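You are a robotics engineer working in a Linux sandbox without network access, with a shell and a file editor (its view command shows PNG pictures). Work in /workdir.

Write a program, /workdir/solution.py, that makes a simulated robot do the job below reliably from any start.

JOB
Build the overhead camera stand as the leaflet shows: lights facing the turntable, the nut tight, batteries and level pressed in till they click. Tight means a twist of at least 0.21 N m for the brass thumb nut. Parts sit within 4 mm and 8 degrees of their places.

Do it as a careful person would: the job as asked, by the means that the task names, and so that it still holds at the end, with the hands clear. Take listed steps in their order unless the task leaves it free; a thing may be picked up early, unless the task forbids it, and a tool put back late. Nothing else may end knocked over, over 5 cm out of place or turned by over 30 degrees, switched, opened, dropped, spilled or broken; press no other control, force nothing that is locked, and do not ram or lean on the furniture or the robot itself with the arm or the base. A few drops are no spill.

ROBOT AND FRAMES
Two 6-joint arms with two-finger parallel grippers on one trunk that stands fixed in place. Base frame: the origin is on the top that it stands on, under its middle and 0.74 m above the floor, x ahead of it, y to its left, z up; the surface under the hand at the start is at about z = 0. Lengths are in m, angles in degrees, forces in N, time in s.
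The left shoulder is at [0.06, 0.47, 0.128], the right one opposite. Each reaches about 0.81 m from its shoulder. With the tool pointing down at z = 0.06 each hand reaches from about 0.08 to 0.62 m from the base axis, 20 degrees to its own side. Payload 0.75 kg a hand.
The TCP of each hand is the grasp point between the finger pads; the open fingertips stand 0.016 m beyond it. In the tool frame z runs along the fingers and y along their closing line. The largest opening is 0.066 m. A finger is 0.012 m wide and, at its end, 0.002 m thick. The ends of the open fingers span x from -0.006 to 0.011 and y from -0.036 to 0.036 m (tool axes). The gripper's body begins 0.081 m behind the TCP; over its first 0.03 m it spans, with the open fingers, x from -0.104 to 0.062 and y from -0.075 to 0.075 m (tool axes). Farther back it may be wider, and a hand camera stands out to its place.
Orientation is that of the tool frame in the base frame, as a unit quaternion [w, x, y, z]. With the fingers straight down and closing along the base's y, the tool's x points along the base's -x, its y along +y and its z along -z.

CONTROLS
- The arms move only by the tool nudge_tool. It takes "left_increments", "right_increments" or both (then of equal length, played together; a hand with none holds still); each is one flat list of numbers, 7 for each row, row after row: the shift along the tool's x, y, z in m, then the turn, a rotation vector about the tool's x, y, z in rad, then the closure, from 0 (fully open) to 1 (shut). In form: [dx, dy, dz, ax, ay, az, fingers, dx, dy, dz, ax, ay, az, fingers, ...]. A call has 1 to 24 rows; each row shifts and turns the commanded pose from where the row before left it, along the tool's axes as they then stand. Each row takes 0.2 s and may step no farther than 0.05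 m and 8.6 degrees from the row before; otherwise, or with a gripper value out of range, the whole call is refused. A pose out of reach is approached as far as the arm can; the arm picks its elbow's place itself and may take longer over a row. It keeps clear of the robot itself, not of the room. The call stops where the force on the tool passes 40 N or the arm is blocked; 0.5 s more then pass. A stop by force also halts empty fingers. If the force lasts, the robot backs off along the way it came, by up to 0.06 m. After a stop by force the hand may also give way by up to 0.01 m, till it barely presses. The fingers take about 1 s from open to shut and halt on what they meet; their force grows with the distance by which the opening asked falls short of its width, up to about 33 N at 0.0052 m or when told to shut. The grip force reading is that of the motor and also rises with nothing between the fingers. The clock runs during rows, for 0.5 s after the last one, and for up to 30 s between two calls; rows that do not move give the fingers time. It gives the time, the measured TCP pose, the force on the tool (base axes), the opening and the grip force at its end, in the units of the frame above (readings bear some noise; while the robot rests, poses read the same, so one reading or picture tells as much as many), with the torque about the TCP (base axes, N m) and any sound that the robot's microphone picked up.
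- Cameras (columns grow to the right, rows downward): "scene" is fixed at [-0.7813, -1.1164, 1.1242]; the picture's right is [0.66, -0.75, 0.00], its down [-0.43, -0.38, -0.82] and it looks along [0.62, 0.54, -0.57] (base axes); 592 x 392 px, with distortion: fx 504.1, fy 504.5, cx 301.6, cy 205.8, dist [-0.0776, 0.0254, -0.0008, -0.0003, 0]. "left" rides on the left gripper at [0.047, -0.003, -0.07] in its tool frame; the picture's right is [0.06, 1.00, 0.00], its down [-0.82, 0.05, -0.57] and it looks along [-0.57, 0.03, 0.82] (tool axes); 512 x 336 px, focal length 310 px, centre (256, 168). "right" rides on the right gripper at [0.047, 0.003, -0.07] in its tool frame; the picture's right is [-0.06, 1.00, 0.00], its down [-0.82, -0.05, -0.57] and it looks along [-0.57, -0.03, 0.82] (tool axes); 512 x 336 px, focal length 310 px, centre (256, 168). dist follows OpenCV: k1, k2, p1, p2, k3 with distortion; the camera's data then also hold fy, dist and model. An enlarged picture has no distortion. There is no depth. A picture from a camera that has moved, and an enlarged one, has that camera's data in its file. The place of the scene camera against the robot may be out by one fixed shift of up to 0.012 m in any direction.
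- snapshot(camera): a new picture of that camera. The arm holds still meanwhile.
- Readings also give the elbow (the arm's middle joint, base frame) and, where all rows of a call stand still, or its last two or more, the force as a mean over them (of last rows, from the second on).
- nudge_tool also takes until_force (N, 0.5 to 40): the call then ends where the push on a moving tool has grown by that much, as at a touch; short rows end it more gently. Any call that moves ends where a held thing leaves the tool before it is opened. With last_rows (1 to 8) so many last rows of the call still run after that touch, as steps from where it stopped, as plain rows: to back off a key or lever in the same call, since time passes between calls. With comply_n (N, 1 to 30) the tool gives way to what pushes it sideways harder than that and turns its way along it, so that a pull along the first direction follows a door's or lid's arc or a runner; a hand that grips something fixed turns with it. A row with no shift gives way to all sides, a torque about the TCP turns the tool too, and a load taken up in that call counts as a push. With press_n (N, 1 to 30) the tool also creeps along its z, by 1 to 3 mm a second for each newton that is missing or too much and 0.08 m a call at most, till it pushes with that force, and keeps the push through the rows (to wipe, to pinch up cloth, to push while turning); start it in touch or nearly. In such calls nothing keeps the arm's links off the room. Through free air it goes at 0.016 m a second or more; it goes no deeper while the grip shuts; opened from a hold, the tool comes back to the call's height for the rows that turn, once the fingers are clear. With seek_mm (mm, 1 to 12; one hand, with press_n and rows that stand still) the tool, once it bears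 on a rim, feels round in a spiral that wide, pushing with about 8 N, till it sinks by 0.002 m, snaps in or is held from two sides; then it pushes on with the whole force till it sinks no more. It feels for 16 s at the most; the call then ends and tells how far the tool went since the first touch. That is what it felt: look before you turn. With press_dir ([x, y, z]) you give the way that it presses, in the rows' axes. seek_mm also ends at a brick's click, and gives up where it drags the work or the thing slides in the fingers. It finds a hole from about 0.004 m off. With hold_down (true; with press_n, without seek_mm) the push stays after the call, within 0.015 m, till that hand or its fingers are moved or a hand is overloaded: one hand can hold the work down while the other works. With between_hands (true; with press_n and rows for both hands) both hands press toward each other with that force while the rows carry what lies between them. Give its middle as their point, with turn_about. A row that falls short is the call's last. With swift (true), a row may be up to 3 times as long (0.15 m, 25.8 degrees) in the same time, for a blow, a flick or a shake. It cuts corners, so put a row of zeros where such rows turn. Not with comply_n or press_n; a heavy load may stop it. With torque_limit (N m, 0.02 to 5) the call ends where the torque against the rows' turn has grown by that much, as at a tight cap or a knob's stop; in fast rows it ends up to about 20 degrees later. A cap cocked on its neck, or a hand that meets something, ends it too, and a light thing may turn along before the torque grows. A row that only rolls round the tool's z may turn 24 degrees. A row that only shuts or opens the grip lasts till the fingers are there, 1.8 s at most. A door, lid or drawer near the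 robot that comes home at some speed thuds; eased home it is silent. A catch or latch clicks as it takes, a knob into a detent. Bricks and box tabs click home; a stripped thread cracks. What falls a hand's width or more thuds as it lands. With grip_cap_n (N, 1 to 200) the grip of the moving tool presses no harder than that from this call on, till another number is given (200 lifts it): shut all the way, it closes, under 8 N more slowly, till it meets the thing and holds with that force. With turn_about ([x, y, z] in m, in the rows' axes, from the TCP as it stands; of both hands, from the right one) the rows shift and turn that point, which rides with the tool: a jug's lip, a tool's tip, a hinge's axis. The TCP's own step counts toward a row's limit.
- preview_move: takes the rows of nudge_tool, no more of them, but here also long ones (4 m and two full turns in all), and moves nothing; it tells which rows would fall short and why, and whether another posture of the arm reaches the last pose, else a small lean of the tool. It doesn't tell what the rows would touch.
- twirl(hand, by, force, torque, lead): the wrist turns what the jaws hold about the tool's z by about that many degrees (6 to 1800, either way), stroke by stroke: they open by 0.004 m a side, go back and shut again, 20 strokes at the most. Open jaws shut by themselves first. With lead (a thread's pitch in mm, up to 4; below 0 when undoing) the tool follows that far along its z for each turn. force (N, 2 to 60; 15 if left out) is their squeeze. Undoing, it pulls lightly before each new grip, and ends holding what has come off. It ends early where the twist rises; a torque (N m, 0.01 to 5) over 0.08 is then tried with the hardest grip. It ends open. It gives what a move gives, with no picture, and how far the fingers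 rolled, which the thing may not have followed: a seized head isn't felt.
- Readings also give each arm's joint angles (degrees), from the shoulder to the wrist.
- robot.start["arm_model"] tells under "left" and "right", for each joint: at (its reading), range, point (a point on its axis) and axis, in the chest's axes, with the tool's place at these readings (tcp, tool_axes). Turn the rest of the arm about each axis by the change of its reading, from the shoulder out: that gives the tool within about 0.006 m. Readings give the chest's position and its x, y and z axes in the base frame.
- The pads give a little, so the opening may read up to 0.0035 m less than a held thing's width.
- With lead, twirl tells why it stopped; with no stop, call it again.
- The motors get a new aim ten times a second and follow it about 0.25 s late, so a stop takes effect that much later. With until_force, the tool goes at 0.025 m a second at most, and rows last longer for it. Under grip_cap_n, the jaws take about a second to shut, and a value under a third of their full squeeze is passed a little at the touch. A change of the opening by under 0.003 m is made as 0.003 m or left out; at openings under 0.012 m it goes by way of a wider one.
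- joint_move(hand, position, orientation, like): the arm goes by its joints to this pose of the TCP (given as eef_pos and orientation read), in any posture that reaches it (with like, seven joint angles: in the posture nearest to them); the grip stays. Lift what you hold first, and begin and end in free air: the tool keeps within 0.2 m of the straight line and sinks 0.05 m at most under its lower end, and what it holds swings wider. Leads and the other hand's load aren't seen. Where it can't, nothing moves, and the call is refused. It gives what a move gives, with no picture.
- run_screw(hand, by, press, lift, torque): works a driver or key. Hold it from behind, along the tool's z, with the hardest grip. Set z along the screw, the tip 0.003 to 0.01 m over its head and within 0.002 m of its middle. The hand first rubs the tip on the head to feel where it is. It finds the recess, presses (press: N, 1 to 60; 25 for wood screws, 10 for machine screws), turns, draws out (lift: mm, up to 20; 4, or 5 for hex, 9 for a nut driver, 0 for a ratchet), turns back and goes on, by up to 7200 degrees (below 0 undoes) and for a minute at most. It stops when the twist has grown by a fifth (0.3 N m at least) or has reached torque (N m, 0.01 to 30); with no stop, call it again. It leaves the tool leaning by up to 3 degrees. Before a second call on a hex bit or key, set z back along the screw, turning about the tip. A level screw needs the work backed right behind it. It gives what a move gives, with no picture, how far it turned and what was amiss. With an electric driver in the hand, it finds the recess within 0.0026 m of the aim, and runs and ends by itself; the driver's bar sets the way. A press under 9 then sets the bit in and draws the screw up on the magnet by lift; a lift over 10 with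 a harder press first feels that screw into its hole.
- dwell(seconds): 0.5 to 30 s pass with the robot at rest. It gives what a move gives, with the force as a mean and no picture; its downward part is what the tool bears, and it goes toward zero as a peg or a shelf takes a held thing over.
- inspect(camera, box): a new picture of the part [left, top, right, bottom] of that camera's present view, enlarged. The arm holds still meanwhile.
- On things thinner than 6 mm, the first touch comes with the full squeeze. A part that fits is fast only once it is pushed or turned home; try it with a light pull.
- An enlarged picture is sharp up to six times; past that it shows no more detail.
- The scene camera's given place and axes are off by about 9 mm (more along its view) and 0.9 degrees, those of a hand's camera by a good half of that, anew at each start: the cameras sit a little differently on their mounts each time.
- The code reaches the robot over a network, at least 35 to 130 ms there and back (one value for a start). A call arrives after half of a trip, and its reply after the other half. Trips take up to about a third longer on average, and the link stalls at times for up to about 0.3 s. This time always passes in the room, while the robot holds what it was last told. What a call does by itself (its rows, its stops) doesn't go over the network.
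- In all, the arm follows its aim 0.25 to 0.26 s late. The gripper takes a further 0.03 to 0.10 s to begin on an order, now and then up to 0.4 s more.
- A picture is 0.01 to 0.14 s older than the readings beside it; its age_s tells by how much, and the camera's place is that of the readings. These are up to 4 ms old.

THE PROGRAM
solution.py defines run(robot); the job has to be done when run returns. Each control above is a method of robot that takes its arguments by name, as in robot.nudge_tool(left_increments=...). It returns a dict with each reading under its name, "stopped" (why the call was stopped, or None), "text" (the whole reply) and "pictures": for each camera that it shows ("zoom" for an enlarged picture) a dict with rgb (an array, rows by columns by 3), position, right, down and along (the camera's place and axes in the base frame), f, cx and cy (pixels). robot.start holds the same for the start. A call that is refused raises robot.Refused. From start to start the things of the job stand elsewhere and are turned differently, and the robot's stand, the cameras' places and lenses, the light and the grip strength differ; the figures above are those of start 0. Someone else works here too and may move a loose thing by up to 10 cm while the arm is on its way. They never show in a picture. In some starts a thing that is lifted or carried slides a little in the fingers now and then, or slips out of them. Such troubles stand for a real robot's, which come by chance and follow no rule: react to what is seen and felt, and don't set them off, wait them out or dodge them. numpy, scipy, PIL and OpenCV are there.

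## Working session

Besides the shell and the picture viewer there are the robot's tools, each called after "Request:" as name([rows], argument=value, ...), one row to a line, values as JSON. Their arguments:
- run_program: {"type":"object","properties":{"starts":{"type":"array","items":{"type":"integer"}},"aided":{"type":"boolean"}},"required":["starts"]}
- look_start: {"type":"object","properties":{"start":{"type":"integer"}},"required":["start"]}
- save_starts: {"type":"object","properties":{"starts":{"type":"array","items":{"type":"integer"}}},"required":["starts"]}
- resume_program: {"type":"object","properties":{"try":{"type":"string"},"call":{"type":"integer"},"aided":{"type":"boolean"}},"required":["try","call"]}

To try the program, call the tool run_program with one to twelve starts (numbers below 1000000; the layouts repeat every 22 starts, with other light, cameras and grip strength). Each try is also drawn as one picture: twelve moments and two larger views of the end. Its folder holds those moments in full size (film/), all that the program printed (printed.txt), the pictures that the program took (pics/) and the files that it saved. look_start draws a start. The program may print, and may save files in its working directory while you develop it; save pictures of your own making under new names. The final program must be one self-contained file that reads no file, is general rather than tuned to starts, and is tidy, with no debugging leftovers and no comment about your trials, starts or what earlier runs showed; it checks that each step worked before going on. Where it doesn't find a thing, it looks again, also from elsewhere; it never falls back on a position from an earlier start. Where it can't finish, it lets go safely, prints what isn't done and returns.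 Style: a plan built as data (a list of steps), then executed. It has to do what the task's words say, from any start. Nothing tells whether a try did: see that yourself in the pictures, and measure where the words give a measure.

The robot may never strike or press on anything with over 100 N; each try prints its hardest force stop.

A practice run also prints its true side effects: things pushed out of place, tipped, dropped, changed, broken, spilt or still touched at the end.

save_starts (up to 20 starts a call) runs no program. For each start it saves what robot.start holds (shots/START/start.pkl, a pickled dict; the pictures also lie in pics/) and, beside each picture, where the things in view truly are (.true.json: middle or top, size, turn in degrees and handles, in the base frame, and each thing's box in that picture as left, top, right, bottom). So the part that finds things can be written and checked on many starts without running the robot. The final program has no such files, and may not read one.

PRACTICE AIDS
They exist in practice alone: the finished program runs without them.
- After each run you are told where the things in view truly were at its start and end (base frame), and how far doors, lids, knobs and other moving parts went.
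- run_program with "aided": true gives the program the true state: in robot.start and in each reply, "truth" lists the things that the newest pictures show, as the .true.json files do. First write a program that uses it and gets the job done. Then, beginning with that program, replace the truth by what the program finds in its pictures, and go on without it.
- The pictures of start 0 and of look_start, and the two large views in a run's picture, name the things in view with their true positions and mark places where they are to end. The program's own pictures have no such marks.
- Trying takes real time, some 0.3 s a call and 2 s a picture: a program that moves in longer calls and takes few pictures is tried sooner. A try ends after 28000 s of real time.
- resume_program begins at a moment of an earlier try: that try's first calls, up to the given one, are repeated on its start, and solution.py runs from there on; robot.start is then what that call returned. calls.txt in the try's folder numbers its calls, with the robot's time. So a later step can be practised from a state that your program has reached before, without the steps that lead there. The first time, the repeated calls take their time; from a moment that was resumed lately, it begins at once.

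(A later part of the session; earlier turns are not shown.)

```bash
cd /workdir; cat > tools/lg.sh <<'EOF'
#!/bin/bash
# lg.sh RUN FROMPATTERN [N]: compact log
awk "/$2/{f=1} f" /workdir/runs/$1/log.txt | sed -e 's/, /,/g' -e 's/  */ /g' -e 's/ eyes.*//' -e 's/\[ /[/g' -e 's/ \]/]/g' | awk '/^ run/{printf "%s",substr($0,5); r=1; next} {if(r)printf "\n"; r=0; print}' | cut -c1-${4:-210} | head -${3:-80}
EOF
chmod +x tools/lg.sh; tools/lg.sh 012_start11 "## turn" 140
```

```text
## turntable 136.0
 take turntable right to seat tilt 0 pad [-46. 27. 20.] call 70
 see 1 0.2s turntable 0.89/1059 d[-1.1,2.6,0.0,-0.1,-0.1,0.0]
 [0.5 1. -1.8] [0.2 0.2 0.6]
 settle right 2 calls miss [0.22 0.23 0.61] ang 0.33 bias [0.15 -0.67 -0.75 0.04 0.33 0.16]
 see 2 0.1s turntable 0.90/654 d[-0.2,0.0,-0.0,0.0,-0.0,-0.0]
 [-1.2 1. 0.6]
 took gap 2.0
 [-2.5 -1.1 -1.] [0.5 0.1 -1.9]
 settle right 2 calls miss [0.31 0.12 -1.97] ang 0.17 bias [-0.11 -0.78 -1.09 -0.04 0.28 0.39]
 see 3 0.6s turntable 0.91/3829 d[-3.5,0.4,1.7,0.0,0.9,-0.5] base 0.88/2763 d[-0.4,-0.6,-0.0,0.0,0.0,-0.1]
 look call 88 off [-4.7 2. 13.5 0.7 1.5 -0.1] F [-0.7,0.3,0.5] gap 2.0
 [2. -1. -0.9] [1.8 0.4 1.2] [-1. 0.1 -0.5] [0.7 0.3 -0.1] [-1.5 0.7 -0.5]
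 settle right 5 calls miss [-1.6 0.8 -0.29] ang 0.25 bias [0.12 -0.91 -0.95 -0.03 0.34 0.14]
 see 4 0.6s turntable 0.69/3983 d[1.0,0.2,-2.0,0.2,-0.1,0.2] base 0.85/2528 d[0.1,0.8,0.0,-0.0,-0.0,-0.0]
 look call 97 off [3.7 -0. 11.6 0.2 0.1 0.4] F [0.0,-0.8,0.3] gap 2.0
 [0.8 1.3 0.4] [-0.7 -1.4 -0.3] [-0.3 0.1 1.]
 settle right 3 calls miss [-0.28 0.06 1.03] ang 0.08 bias [0.12 -1.01 -0.66 -0.02 0.01 0.23]
 line_up call 100 off [0.3 0. 13. -0. -0. -0.1] F [-0.2,1.5,1.4] gap 2.0
 [-0.4 0.5 -1.6]
 see 5 0.6s turntable 0.90/3854 d[-1.4,-0.4,2.2,-0.7,0.7,-0.2] base 0.90/3286 d[-0.3,-0.4,-0.0,0.0,-0.0,0.0]
 look call 105 off [-0.1 0.2 1.2 -0.7 -0.1 -0.1] F [1.6,0.8,6.0] gap 2.0
 enter call 105 off [-0.1 0.2 1.2 -0.7 -0.1 -0.1] F [1.6,0.8,6.0] gap 2.0
 lower call 106 off [-0.4 -0.7 1. -0.2 0.1 -0.2] F [-1.9,-10.3,3.8] gap 2.0
 see 6 0.6s turntable 0.90/4521 d[-0.3,-0.8,-0.0,0.2,0.1,-0.6] base 0.93/4372 d[0.3,0.1,0.0,-0.0,0.0,0.2]
 look call 112 off [-0.3 -0.8 0.5 0.2 0.1 -0.6] F [0.0,0.9,-3.3] gap 14.2
 release call 112 off [-0.3 -0.8 0.5 0.2 0.1 -0.6] F [0.0,0.9,-3.3] gap 14.2
 SEATED True
== checkpoint turntable call 112 t 209.4
## white card 209.4
 take white bounce card right to seat tilt 45 pad [0. 0. 77.] call 112
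 see 7 0.5s diffuser 0.72/448 d[0.5,-0.5,-0.1,-0.0,-0.6,1.1] rack 0.87/1532 d[1.2,3.9,-0.0,-0.1,0.3,0.4] card 0.92/517 d[0.8,-0.6,-0.2,0.2,-0.9,0.0] card 0.87/501 d[-0.2,-0.2,-0.2,0.6,-0.2,-0.5]
 [-0. -0.7 -0.6]
 settle right 1 calls miss [-0.04 -0.75 -0.6] ang 0.50 bias [0.06 -0.75 -0.76 0.05 0.29 0.16]
 see 8 0.4s diffuser 0.86/240 d[0.1,0.6,-0.0,-0.5,0.2,-0.7] rack 0.88/509 d[0.6,-0.4,0.0,-0.0,0.1,0.4] card 0.92/359 d[-0.3,0.3,-0.0,-0.1,-0.4,-0.2] card 0.98/349 d[0.8,0.2,-0.1,0.3,0.9,0.8]
 [0.9 -0.8 0.9]
 took gap 3.0
 [-1.2 0.5 -4.6] [-0.2 -1. 0.2]
 settle right 2 calls miss [-0.3 -1.27 0.19] ang 0.23 bias [-0.19 -1.67 -0.15 0.43 -0.14 0.15]
 see 9 1.1s turntable 0.84/2175 d[-0.2,-0.5,0.1,0.3,0.0,0.0] card 0.87/2191 d[-4.2,-0.5,-3.9,-0.1,2.6,0.3] base 0.84/4578 d[0.1,0.2,0.0,0.0,0.0,-0.1]
 look call 131 off [-3.1 -2.7 16.2 -0.5 2.2 0.3] F [-1.2,-1.2,1.0] gap 3.0
 [1.9 -1.1 5.7] [-0.4 -0.3 -7.4] [0.4 0.9 1.8] [-0.1 1.1 1.6] [-1.2 -0.1 -6.4]
 settle right 5 calls miss [-1.3 -0.66 -6.43] ang 0.40 bias [-0.14 -1.73 -0.26 0.54 0.04 -0.16]
 see 10 0.8s turntable 0.85/2189 d[0.1,-0.1,0.1,-0.1,-0.3,-0.0] card 0.85/1907 d[0.1,-0.4,-0.2,-0.3,0.2,-0.1] base 0.84/3702 d[0.1,-0.1,0.0,0.0,0.0,0.0]
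 look call 140 off [-0.3 -2.2 13.3 -0.7 -0.1 0.1] F [7.6,9.9,0.5] gap 3.0
 [-1.4 -1. -5.] [1.3 -0.2 3.6] [0.1 1. 3.7] [1.5 0.6 5.] [-0. -0.1 -3.4]
 settle right 5 calls miss [-0.17 -0.44 -3.42] ang 0.34 bias [-0.06 -1.75 -0.15 0.45 -0.06 -0.05]
 line_up call 145 off [0.3 -0.4 14.6 -0.2 -0.1 0.2] F [7.2,8.2,0.2] gap 3.0
 [-0.2 0.5 -0.8]
 see 11 0.8s turntable 0.85/2433 d[-0.0,-0.1,-0.1,-0.1,0.1,0.0] card 0.86/1274 d[-0.2,0.7,-0.2,0.5,-0.1,-0.0] base 0.87/4141 d[-0.0,-0.0,-0.0,0.0,-0.0,-0.1]
 look call 150 off [-1. 0.2 6.9 0.3 0.1 0.1] F [3.3,5.2,0.7] gap 3.0
 enter call 150 off [-1. 0.2 6.9 0.3 0.1 0.1] F [3.3,5.2,0.7] gap 3.0
 lower call 152 off [-1.1 -1.2 -0.1 -0. 0.1 0.2] F [1.5,1.0,1.6] gap 3.0
 see 12 0.9s turntable 0.85/2792 d[-0.2,0.3,0.1,0.2,0.3,0.0] card 0.85/1260 d[-0.9,-0.3,0.7,0.7,0.1,0.4] base 0.88/4551 d[-0.0,-0.2,-0.0,-0.0,0.0,-0.0]
 look call 158 off [-0.9 -0.3 0.7 0.7 0.1 0.4] F [0.8,1.6,-2.8] gap 14.9
 release call 158 off [-0.9 -0.3 0.7 0.7 0.1 0.4] F [0.8,1.6,-2.8] gap 14.9
 SEATED True
== checkpoint white_card call 158 t 297.6
## black card 297.6
 take black bounce card right to seat tilt 1 pad [0. 0. 77.] call 158
 see 13 0.3s rack 0.67/1142 d[-0.2,-0.2,-0.1,-0.2,-0.1,-0.1] card 0.86/458 d[-0.5,1.0,-0.1,-1.7,-0.9,-0.1]
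 [-2.6 2. 2.3] [0.9 0.4 0.6]
 settle right 2 calls miss [0.86 0.38 0.57] ang 0.37 bias [-0.49 -0.67 -0.72 0.14 0.2 -0.36]
 see 14 0.2s rack 0.67/1004 d[-0.1,0.4,0.0,-0.0,0.1,0.0] card 0.98/382 d[-0.4,-0.0,-0.1,0.8,-0.3,-0.2]
 [0. -0. -0.5]
 took gap 3.0
 [2.3 -1.2 -1.7] [-2.1 2.2 0.8] [1.3 -1.6 -1.7] [1.5 -0.7 1.]
 settle right 4 calls miss [1.48 -0.46 1.02] ang 0.24 bias [-0.09 -0.97 -0.8 -0.1 0.24 0.06]
 see 15 0.8s turntable 0.87/2202 d[0.0,-0.0,-0.1,-0.3,-0.0,-0.0] base 0.84/5821 d[0.1,-0.1,-0.0,0.0,0.0,-0.0] card 0.66/1832 d[0.5,0.5,-2.4,0.2,0.2,-0.1]
 look call 179 off [1. 2. 19.4 0.5 -0.4 -0.2] F [-0.5,1.3,0.7] gap 3.0
 [0.4 0.2 0.]
 settle right 1 calls miss [0.26 0.06 0.04] ang 0.21 bias [-0.07 -1.1 -0.57 -0.12 0.05 0.04]
 see 16 0.8s turntable 0.84/2520 d[-0.0,0.1,-0.1,0.1,0.0,0.0] base 0.86/5404 d[0.1,0.4,0.0,-0.0,-0.0,0.1] card 0.71/1778 d[-0.1,-1.3,4.6,-0.9,-0.5,0.6]
 look call 184 off [0.3 -1.7 23. -0.6 -0.3 0.4] F [-1.2,0.0,0.6] gap 3.0
 [0.3 0.8 -0.7] [0.7 -1.9 1.1] [-0.1 -0.2 -1.5] [0.5 -0.6 -0.8] [1.2 0.6 0.6]
 settle right 5 calls miss [1.07 0.54 0.56] ang 0.21 bias [0.07 -1.24 -0.49 0.02 0.05 -0.17]
 see 17 0.8s turntable 0.86/2573 d[-0.0,0.0,-0.2,-0.0,-0.0,-0.0] base 0.82/3601 d[-0.3,-0.0,-0.0,0.0,0.0,-0.0] card 0.65/2215 d[-0.4,2.4,-3.9,1.6,0.7,-0.1]
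 look call 194 off [0.2 2.7 14.4 1.5 0.2 0.1] F [0.2,1.3,1.5] gap 3.0
 [-0.6 0.8 0.7] [-0.8 0.2 -0.2] [-0.1 -0.9 0.5] [0.1 -0.7 0.8] [0.3 -0.6 0.4]
 settle right 5 calls miss [0.29 -0.33 0.37] ang 0.23 bias [0.09 -1.02 -0.61 -0.23 -0.02 0.06]
 line_up call 199 off [0.1 0.4 20.4 -0.1 0.2 -0.1] F [1.6,0.2,1.6] gap 3.0
 [-0.4 -0.5 -1.4]
 see 18 0.8s turntable 0.89/1974 d[0.1,-0.2,0.0,-0.1,-0.0,0.0] base 0.85/4460 d[0.3,-0.2,0.0,-0.0,0.0,0.1] card 0.78/1933 d[0.5,-0.7,-1.8,-0.3,-0.0,-0.2]
 look call 204 off [1.3 -0.4 4. -0.1 -0.1 0.1] F [1.2,1.0,1.4] gap 3.0
 enter call 204 off [1.3 -0.4 4. -0.1 -0.1 0.1] F [1.2,1.0,1.4] gap 3.0
 lower call 206 off [-0.5 0.6 0.5 0.4 0.2 0.3] F [2.6,1.7,11.8] gap 3.0
 see 19 0.8s turntable 0.94/1774 d[-0.0,0.0,0.4,-0.1,-0.3,0.0] base 0.85/4930 d[-0.4,0.2,-0.0,-0.0,-0.0,-0.1] card 0.85/1648 d[0.1,-0.1,-0.6,-4.0,0.0,0.2]
 look call 212 off [0.1 -0.1 -0.3 -4. 0. 0.2] F [0.8,1.2,-3.5] gap 14.9
 release call 212 off [0.1 -0.1 -0.3 -4. 0. 0.2] F [0.8,1.2,-3.5] gap 14.9
 SEATED True
== checkpoint black_card call 212 t 396.5
## left post 396.5
 take light post left to seat tilt 15 pad [-1. 0. 64.] call 212
 see 20 0.2s post 0.93/195 d[0.1,0.3,0.1,-0.8,0.4,-0.2] block 0.95/514 d[0.4,1.3,-0.0,-0.0,0.0,0.9]
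 [0.3 1.6 -0.8] [0.1 -0.7 0.8]
 settle left 2 calls miss [0.13 -0.74 0.76] ang 0.29 bias [0.45 0.34 -1.03 -0.02 -0.27 1.1]
 see 21 0.3s post 0.85/165 d[-0.2,-0.2,-0.1,0.6,-0.3,-0.0] block 0.93/323 d[-0.2,-0.1,-0.0,0.1,0.0,-0.1]
 [0.2 -1. 0.1]
 took gap 10.9
 [-1.6 -0.1 -4.5] [-0.6 -1.8 -0.5] [0.4 1.4 0.9] [-0.2 0.7 1.]
 settle left 4 calls miss [-0.21 0.74 1.05] ang 0.05 bias [-0.1 -0.4 -1.13 0.22 0.17 0.08]
 see 22 0.6s post 0.78/1486 d[-0.4,0.3,1.7,0.6,1.9,1.1] base 0.94/2928 d[0.1,0.2,0.0,-0.0,0.0,-0.0]
 look call 233 off [-2. 0.9 32.8 0.6 1.8 0.8] F [0.2,0.6,0.7] gap 10.9
 [0.1 0.5 0.1]
 settle left 1 calls miss [0.09 0.31 0.11] ang 0.31 bias [-0.03 -0.32 -1.23 0.14 0.25 0.07]
 line_up call 234 off [0.1 0.3 29.1 -0.2 0. 0.3] F [-0.4,-0.2,1.1] gap 10.9
 [-0.3 -0.8 4.3]
 wiggle call 236 off [-0.2 -0.1 18.5 0.3 0.3 0.2] F [1.4,-2.1,-0.9] gap 10.9
 see 23 0.7s post 0.78/1301 d[-0.3,0.4,-2.2,0.2,-0.7,0.5] base 0.94/2406 d[0.2,-0.2,-0.0,0.0,-0.0,0.1]
 look call 240 off [-0.3 0.4 16.8 0.7 -0.1 0.5] F [0.9,-1.0,-0.8] gap 10.9
 enter call 240 off [-0.3 0.4 16.8 0.7 -0.1 0.5] F [0.9,-1.0,-0.8] gap 10.9
 lower call 243 off [0.1 -0.2 -1.1 0.1 0.2 0.2] F [-0.3,0.2,5.3] gap 10.9
 see 24 0.7s post 0.80/1307 d[-0.2,-0.0,-0.1,0.2,-0.0,1.0] base 0.90/2852 d[-0.2,0.3,0.0,-0.0,-0.0,-0.1]
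 look call 249 off [-0.2 -0. -0.1 0.2 -0. 1.] F [1.5,-0.3,-3.2] gap 22.8
 release call 249 off [-0.2 -0. -0.1 0.2 -0. 1.] F [1.5,-0.3,-3.2] gap 22.8
 SEATED True
== checkpoint left_post call 249 t 470.4
## right post 470.4
 take light post left to seat tilt 15 pad [1. 0. 64.] call 249
 see 25 0.2s post 0.85/199 d[-0.2,-0.1,0.0,0.4,-0.5,0.4] block 0.95/498 d[-0.1,-1.3,-0.0,0.0,-0.0,0.7]
 [1.5 1.4 0.6] [-0.8 -0.1 1.1]
 settle left 2 calls miss [-0.79 -0.12 1.1] ang 0.27 bias [0.26 -0.25 -1.16 0.06 0.33 0.29]
 see 26 0.3s post 0.95/190 d[0.2,0.2,-0.1,-0.0,0.5,0.0] block 0.93/325 d[-0.0,0.4,0.0,-0.0,0.0,-0.4]
 [0.8 -0.9 0.3]
 took gap 10.9
 [-2.5 0.5 -3.3]
 ! 264 nudge_tool stopped in row 8 (left hand): the held thing left the tool; the commanded pose is now the measured one left joints allow a turn about the tool's z of: [330.0,-10.0]|stopped in row 8 (left hand
Traceback (most recent call last):
 File "solution.py",line 16,in run
 f.enter(); f.lower(); f.release(); log(' SEATED',f.seated())
 ~~~~~~~^^
 File "/workdir/tools/harness.py",line 37,in g
 r=f(self,*a); R=self.arm.robot.last
 File "/workdir/src/j_skills.py",line 165,in enter
 self.line_up()
 ~~~~~~~~~~~~^^
 File "/workdir/tools/harness.py",line 37,in g
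 r=f(self,*a); R=self.arm.robot.last
 File "/workdir/src/j_skills.py",line 147,in line_up
 self.arm.settle(self.over(start),self.over(self.mouth + 8),tip,1.5)
```

```bash
cd /workdir; tools/lg.sh 012_start4 "## turn" 140 | grep -v -E "^ (settle|enter|release|line_up)|^==|File|~~"; echo; tools/lg.sh 012_start0 "## left post" 140 | grep -v -E "^ (settle|enter|release|line_up)|^==|File|~~"
```

```text
## turntable 127.4
 take turntable left to seat tilt 0 pad [-14. -52. 20.] call 69
 see 1 0.2s turntable 0.89/812 d[1.8,-0.3,-0.0,0.1,0.1,-0.0]
 [1.8 0.7 -2.9] [-1.1 -0.6 -0.6] [0.4 -0.1 -0.1]
 see 2 0.2s turntable 0.95/568 d[0.1,-0.1,0.0,0.0,0.1,-0.0]
 [1.2 0.2 -1.2]
 took gap 3.0
 [-0. -1.2 0.5]
 see 3 0.7s turntable 0.77/3060 d[0.9,0.6,-0.4,0.4,0.2,0.1] base 0.89/4490 d[-0.5,-0.7,-0.0,-0.0,0.0,-0.2]
 look call 86 off [1.8 2.1 14.8 0.3 -0.2 0.1] F [-0.4,-1.0,-0.1] gap 3.0
 [-0. -0.7 1.1] [-0.8 -0. 0.3] [0.7 0.8 -1.3] [-0.3 -0.7 -1.1] [0. 0.2 -0.1]
 [0.2 -0.4 -0.5]
 see 4 0.7s turntable 0.87/3080 d[0.4,-0.8,0.8,-0.7,-0.0,0.1] base 0.87/4863 d[0.2,0.2,0.0,0.0,-0.0,0.0]
 look call 96 off [0.1 -0.3 1. -0.2 -0.1 0.1] F [0.1,-2.8,2.6] gap 3.0
 lower call 97 off [0.1 -0.3 0.8 -0.2 -0.1 0.1] F [-1.1,-1.0,7.4] gap 3.0
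 see 5 0.7s turntable 0.87/3739 d[0.2,-0.5,0.0,-0.2,0.3,1.0] base 0.89/5414 d[0.4,0.1,-0.0,0.0,0.0,0.0]
 look call 103 off [0.2 -0.5 0.5 -0.2 0.3 1.] F [-0.1,-0.9,-2.3] gap 15.2
 SEATED True
## white card 192.4
 take white bounce card left to seat tilt 45 pad [-21. 0. 77.] call 103
 see 6 0.4s diffuser 0.72/475 d[-0.6,0.6,-0.2,-0.5,0.2,-1.1] card 0.82/499 d[-0.2,0.4,-0.1,0.1,0.1,0.7] card 0.99/572 d[-0.0,0.3,-0.0,-0.4,-0.1,-0.0] rack 0.83/1644 d[-1.3,-1.3,-0.0,0.1,-0.1,0.7]
 [3.2 2.4 -1.9] [0.1 1.4 -1.] [0.6 -1.3 -0.1]
 see 7 0.4s diffuser 0.83/317 d[-0.3,-0.2,-0.1,-0.1,0.3,-0.1] card 0.88/355 d[-0.3,0.2,-0.1,0.3,0.4,-0.2] card 0.97/322 d[-0.0,-0.1,-0.0,0.0,0.1,-0.4] rack 0.80/768 d[0.2,-0.1,-0.0,0.0,0.0,0.2]
 [-1. -0.5 -0.1]
 took gap 3.0
 [0.3 -0.6 2.]
 see 8 0.8s turntable 0.83/2371 d[0.0,-0.7,0.3,-0.1,-0.2,-0.0] base 0.83/5564 d[-0.3,0.0,-0.0,-0.0,-0.0,0.1] card 0.81/2475 d[0.7,0.8,-0.5,0.2,-0.3,0.3]
 look call 123 off [1.3 0.1 22.9 0.6 -0.2 -0.] F [0.1,0.3,0.7] gap 3.0
 [-1.8 -2.2 1.6] [1.5 1.7 -0.4] [-0.3 0.1 -0.4]
 [0.2 0.4 -0.8]
 see 9 0.9s turntable 0.80/2550 d[-0.2,0.1,0.1,0.1,0.0,0.0] base 0.81/5148 d[0.1,0.3,0.1,0.0,0.0,0.0] card 0.82/1758 d[-0.2,0.4,-0.4,0.2,0.3,0.1]
 look call 131 off [-1.1 0.2 6.1 0.2 0.4 -0.1] F [2.7,0.2,-0.3] gap 3.0
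 lower call 133 off [1. 0.1 0.2 0.3 -0.2 -0.1] F [-1.5,2.4,6.4] gap 3.0
 see 10 0.8s turntable 0.84/2705 d[0.0,-0.3,-0.2,-0.1,0.1,-0.0] base 0.82/5269 d[0.1,0.0,-0.0,-0.0,-0.0,0.0] card 0.84/1675 d[0.8,-0.0,-0.0,1.3,0.3,-0.0]
 look call 139 off [0.8 -0. 0. 1.3 0.3 -0.] F [2.4,-1.5,-0.2] gap 14.8
 SEATED True
## black card 260.3
 take black bounce card right to seat tilt 30 pad [0. 0. 77.] call 139
 see 11 0.2s card 0.87/234 d[-0.8,0.2,-0.2,-0.5,-1.5,-0.9] rack 0.80/451 d[-0.7,-1.0,-0.0,-0.2,-0.1,0.0]
 [-2.6 1.3 -2.6] [-0.1 -0.2 -0.]
 see 12 0.2s card 0.82/292 d[-0.2,-0.1,-0.2,0.2,0.4,0.2] rack 0.74/435 d[0.2,0.4,-0.0,-0.1,0.0,-0.1]
 [0.9 1.1 0.4]
 took gap 3.0
 [0.5 -0.8 -3.1] [-0.9 -1.1 -5.3] [0.8 -0.4 1.5]
 see 13 0.7s turntable 0.86/1790 d[0.1,0.4,-0.3,0.2,0.3,0.0] card 0.60/1833 d[1.1,0.5,-1.3,0.4,0.9,0.4] base 0.89/5485 d[-0.2,-0.3,0.0,0.0,0.0,-0.2]
 look call 158 off [1.5 -2.3 24.6 0.6 0.6 0.4] F [2.7,5.1,-0.1] gap 3.0
 [0.6 0.6 4.5] [-0.2 0.7 1.6] [-0.6 -0.2 -3.5] [0.3 -0.3 1.]
 [0.6 -0.3 4.2]
 wiggle call 164 off [-0.1 -1.3 7.6 -0.1 0.2 -0.1] F [-2.2,-3.7,-1.1] gap 3.0
Traceback (most recent call last):
core.Trouble: no free way for the left arm


## left post 378.9
 take light post left to seat tilt 15 pad [1. 0. 64.] call 204
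 see 20 0.2s post 0.93/207 d[-0.1,-0.0,0.1,0.1,-0.3,-0.0] block 0.97/508 d[-1.7,-1.5,0.1,0.0,-0.1,-0.1] battery 0.72/515 d[-2.1,0.0,-0.9,0.1,0.4,-0.0]
 [0.2 -0.3 -0.1]
 see 21 0.3s post 0.80/200 d[0.2,0.1,-0.2,0.2,0.2,0.1] block 0.92/364 d[-0.2,0.3,0.2,-0.0,-0.2,0.3] battery 0.92/428 d[1.1,-0.2,-0.2,-0.0,-0.8,-0.1]
 [1.7 0.6 1.]
 took gap 10.8
 [-2.4 1.3 -0.7] [-0.5 -0.4 -0.4]
 see 22 0.7s post 0.56/1442 d[-0.7,3.8,-0.6,2.4,0.6,0.4] base 0.85/2743 d[-0.7,-0.2,0.0,-0.0,-0.0,0.0]
 look call 222 off [-1.5 0.3 31.5 2.2 0.9 0.4] F [-0.7,-0.2,1.6] gap 10.8
 [0.3 -0.3 1.] [-0.5 -0.5 0.3] [0.3 0.7 -0.4] [0.4 -0.4 0.2] [0.6 -0. -0.6]
 [0.3 -0. 0.1]
 see 23 0.7s post 0.69/1391 d[-0.2,-3.4,0.4,-2.5,-0.4,1.3] base 0.86/2773 d[0.8,0.1,0.0,0.0,-0.0,0.1]
 look call 232 off [0. -0.2 17.4 -2.1 -0.4 1.1] F [0.0,-0.2,1.4] gap 10.8
 lower call 235 off [0.3 -0.3 -0.5 0. -0.2 -0.1] F [-1.1,-2.3,9.7] gap 10.8
 see 24 0.7s post 0.75/1296 d[-0.1,0.2,-0.1,0.1,0.5,-0.4] base 0.87/2698 d[-0.4,-0.0,0.0,-0.0,0.0,-0.1]
 look call 241 off [-0.1 0.2 -0.1 0.1 0.5 -0.4] F [0.8,-0.5,-2.5] gap 22.8
 SEATED True
## right post 449.3
 take light post left to seat tilt 45 pad [-0. -2. 64.] call 241
 see 25 0.4s block 0.87/1177 d[-2.1,0.1,-0.0,0.1,-0.2,-0.3] column 0.83/506 d[0.7,0.5,-0.0,-1.0,0.4,-0.5] post 0.81/371 d[0.1,-0.3,-0.1,-0.5,-0.1,-0.3]
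 [1.4 -1.5 1.3] [0.5 -0.4 0.8]
 see 26 0.4s block 0.84/675 d[-0.1,-0.1,0.0,0.0,-0.1,-0.1] column 0.84/445 d[-0.1,0.1,0.0,0.3,0.2,-0.4] post 0.74/267 d[-0.3,0.1,-0.1,0.1,0.4,0.7]
 [0.1 1. 0.5]
 took gap 10.8
 [-3.1 -0.2 -6.3] [-1.1 -0.4 -1.2]
 see 27 0.7s base 0.76/3565 d[-0.0,-0.2,-0.0,0.0,0.0,0.1] post 0.81/1682 d[-1.3,0.4,0.4,0.2,1.3,-1.0]
 look call 261 off [-1.2 0. 30.7 0.7 0.6 -1.] F [-0.6,-0.5,1.1] gap 10.8
 [-0.1 0.2 -0.5]
 [0.1 -0.9 4.]
 wiggle call 264 off [0.3 0.1 15. 0. -0.3 -0.2] F [3.7,-8.3,0.6] gap 10.8
 see 28 0.6s base 0.90/2827 d[0.3,0.5,0.0,-0.0,0.0,-0.1] post 0.85/1120 d[-0.2,-0.1,-0.7,0.4,-0.1,-0.8]
 look call 268 off [0.1 0.3 13.8 0.2 -0.1 -0.7] F [3.0,-7.5,0.4] gap 10.8
 lower call 271 off [-0.1 -0.5 -0.4 -0. 0. 0.1] F [-1.3,1.4,3.9] gap 10.8
 see 29 0.7s base 0.93/2837 d[-0.1,-0.0,0.0,-0.0,-0.0,0.1] post 0.92/1035 d[0.2,-0.1,-0.7,-0.2,-0.0,0.6]
 look call 277 off [0.2 -0.1 -0.7 -0.2 -0. 0.6] F [3.3,-7.4,-0.4] gap 22.8
 SEATED True
## left light 520.8
 take panel light left to seat tilt 0 pad [0. 0. 32.] call 277
 see 30 0.2s light 0.76/1285 d[-4.2,-0.9,0.0,-0.0,-0.0,0.2]
 [4. -0.3 0.5] [-0. 0.4 0.8]
 see 31 0.2s light 0.75/1599 d[0.2,0.1,-0.0,-0.1,-0.1,0.0]
 [0.3 -1.4 -0.2]
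 took gap 55.199999999999996
 [0.6 1.4 -0.4] [0.6 0.5 -1.3]
 see 32 0.7s post 0.75/495 d[-0.1,0.0,0.0,-0.0,0.8,0.3] base 0.88/721 d[-1.4,-0.1,-0.0,0.0,-0.0,-0.1] light 0.39/5471 d[-0.7,1.1,-7.6,3.0,0.0,0.5]
Traceback (most recent call last):
core.Missing: the panel light is not where it was
```

View /workdir/runs/012_start11/see016.jpg

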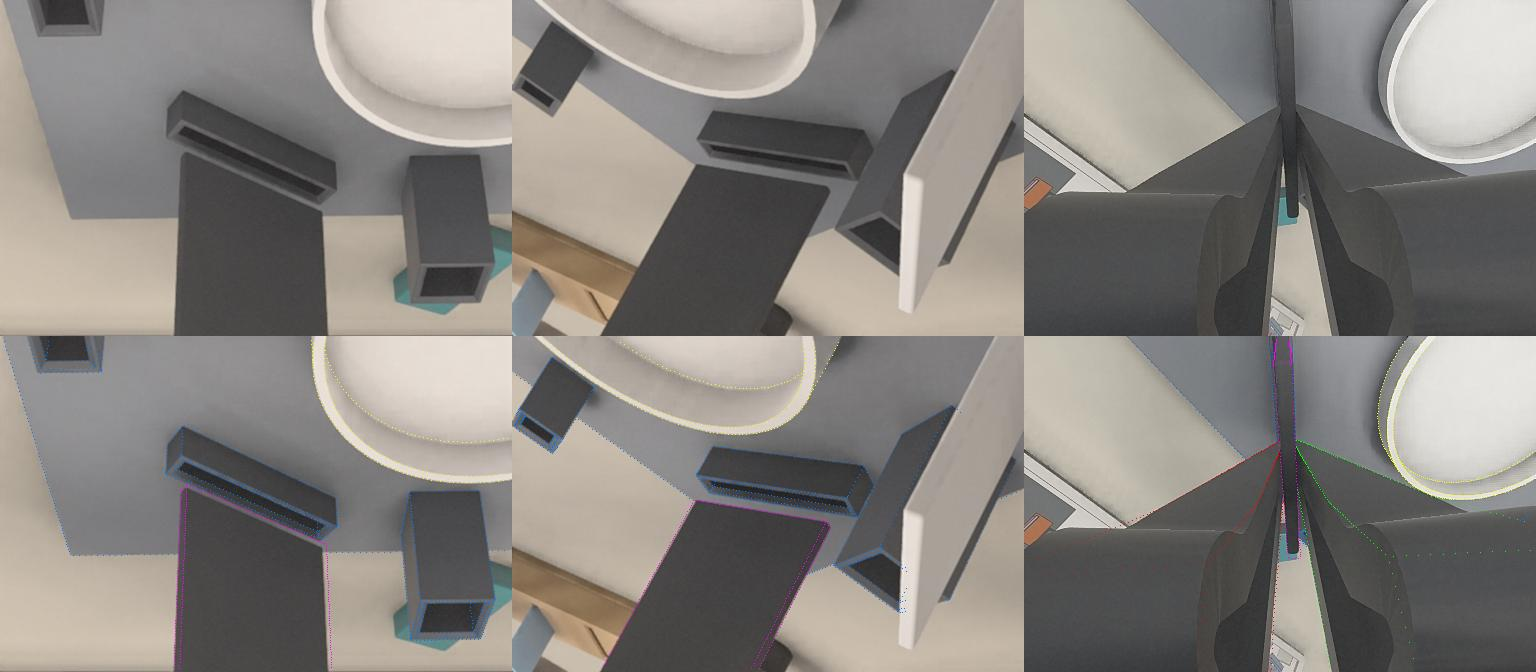

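View /workdir/runs/012_start0/see032.jpg

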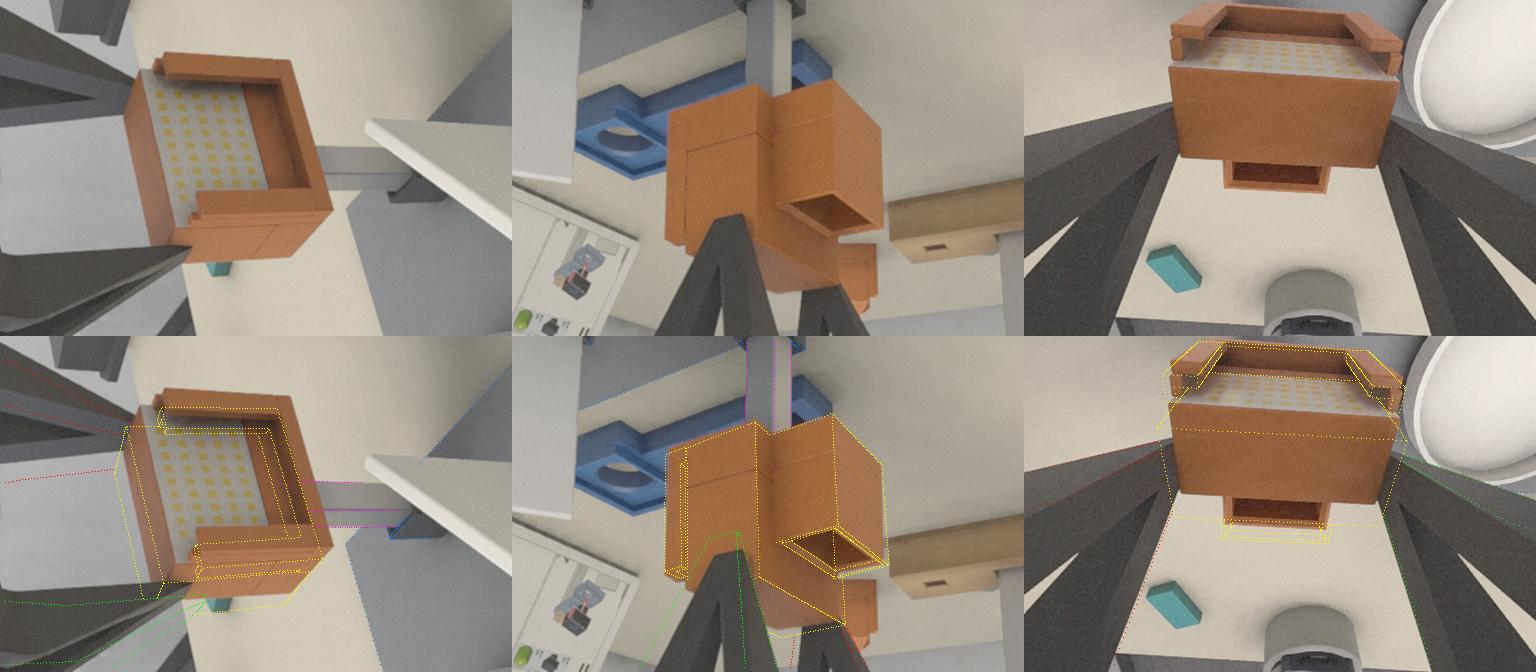

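```bash
cd /workdir; df -h . | tail -1; du -sh runs
```

```text
/dev/vda        252G  1.9G   80G   3% /
499M	runs
```

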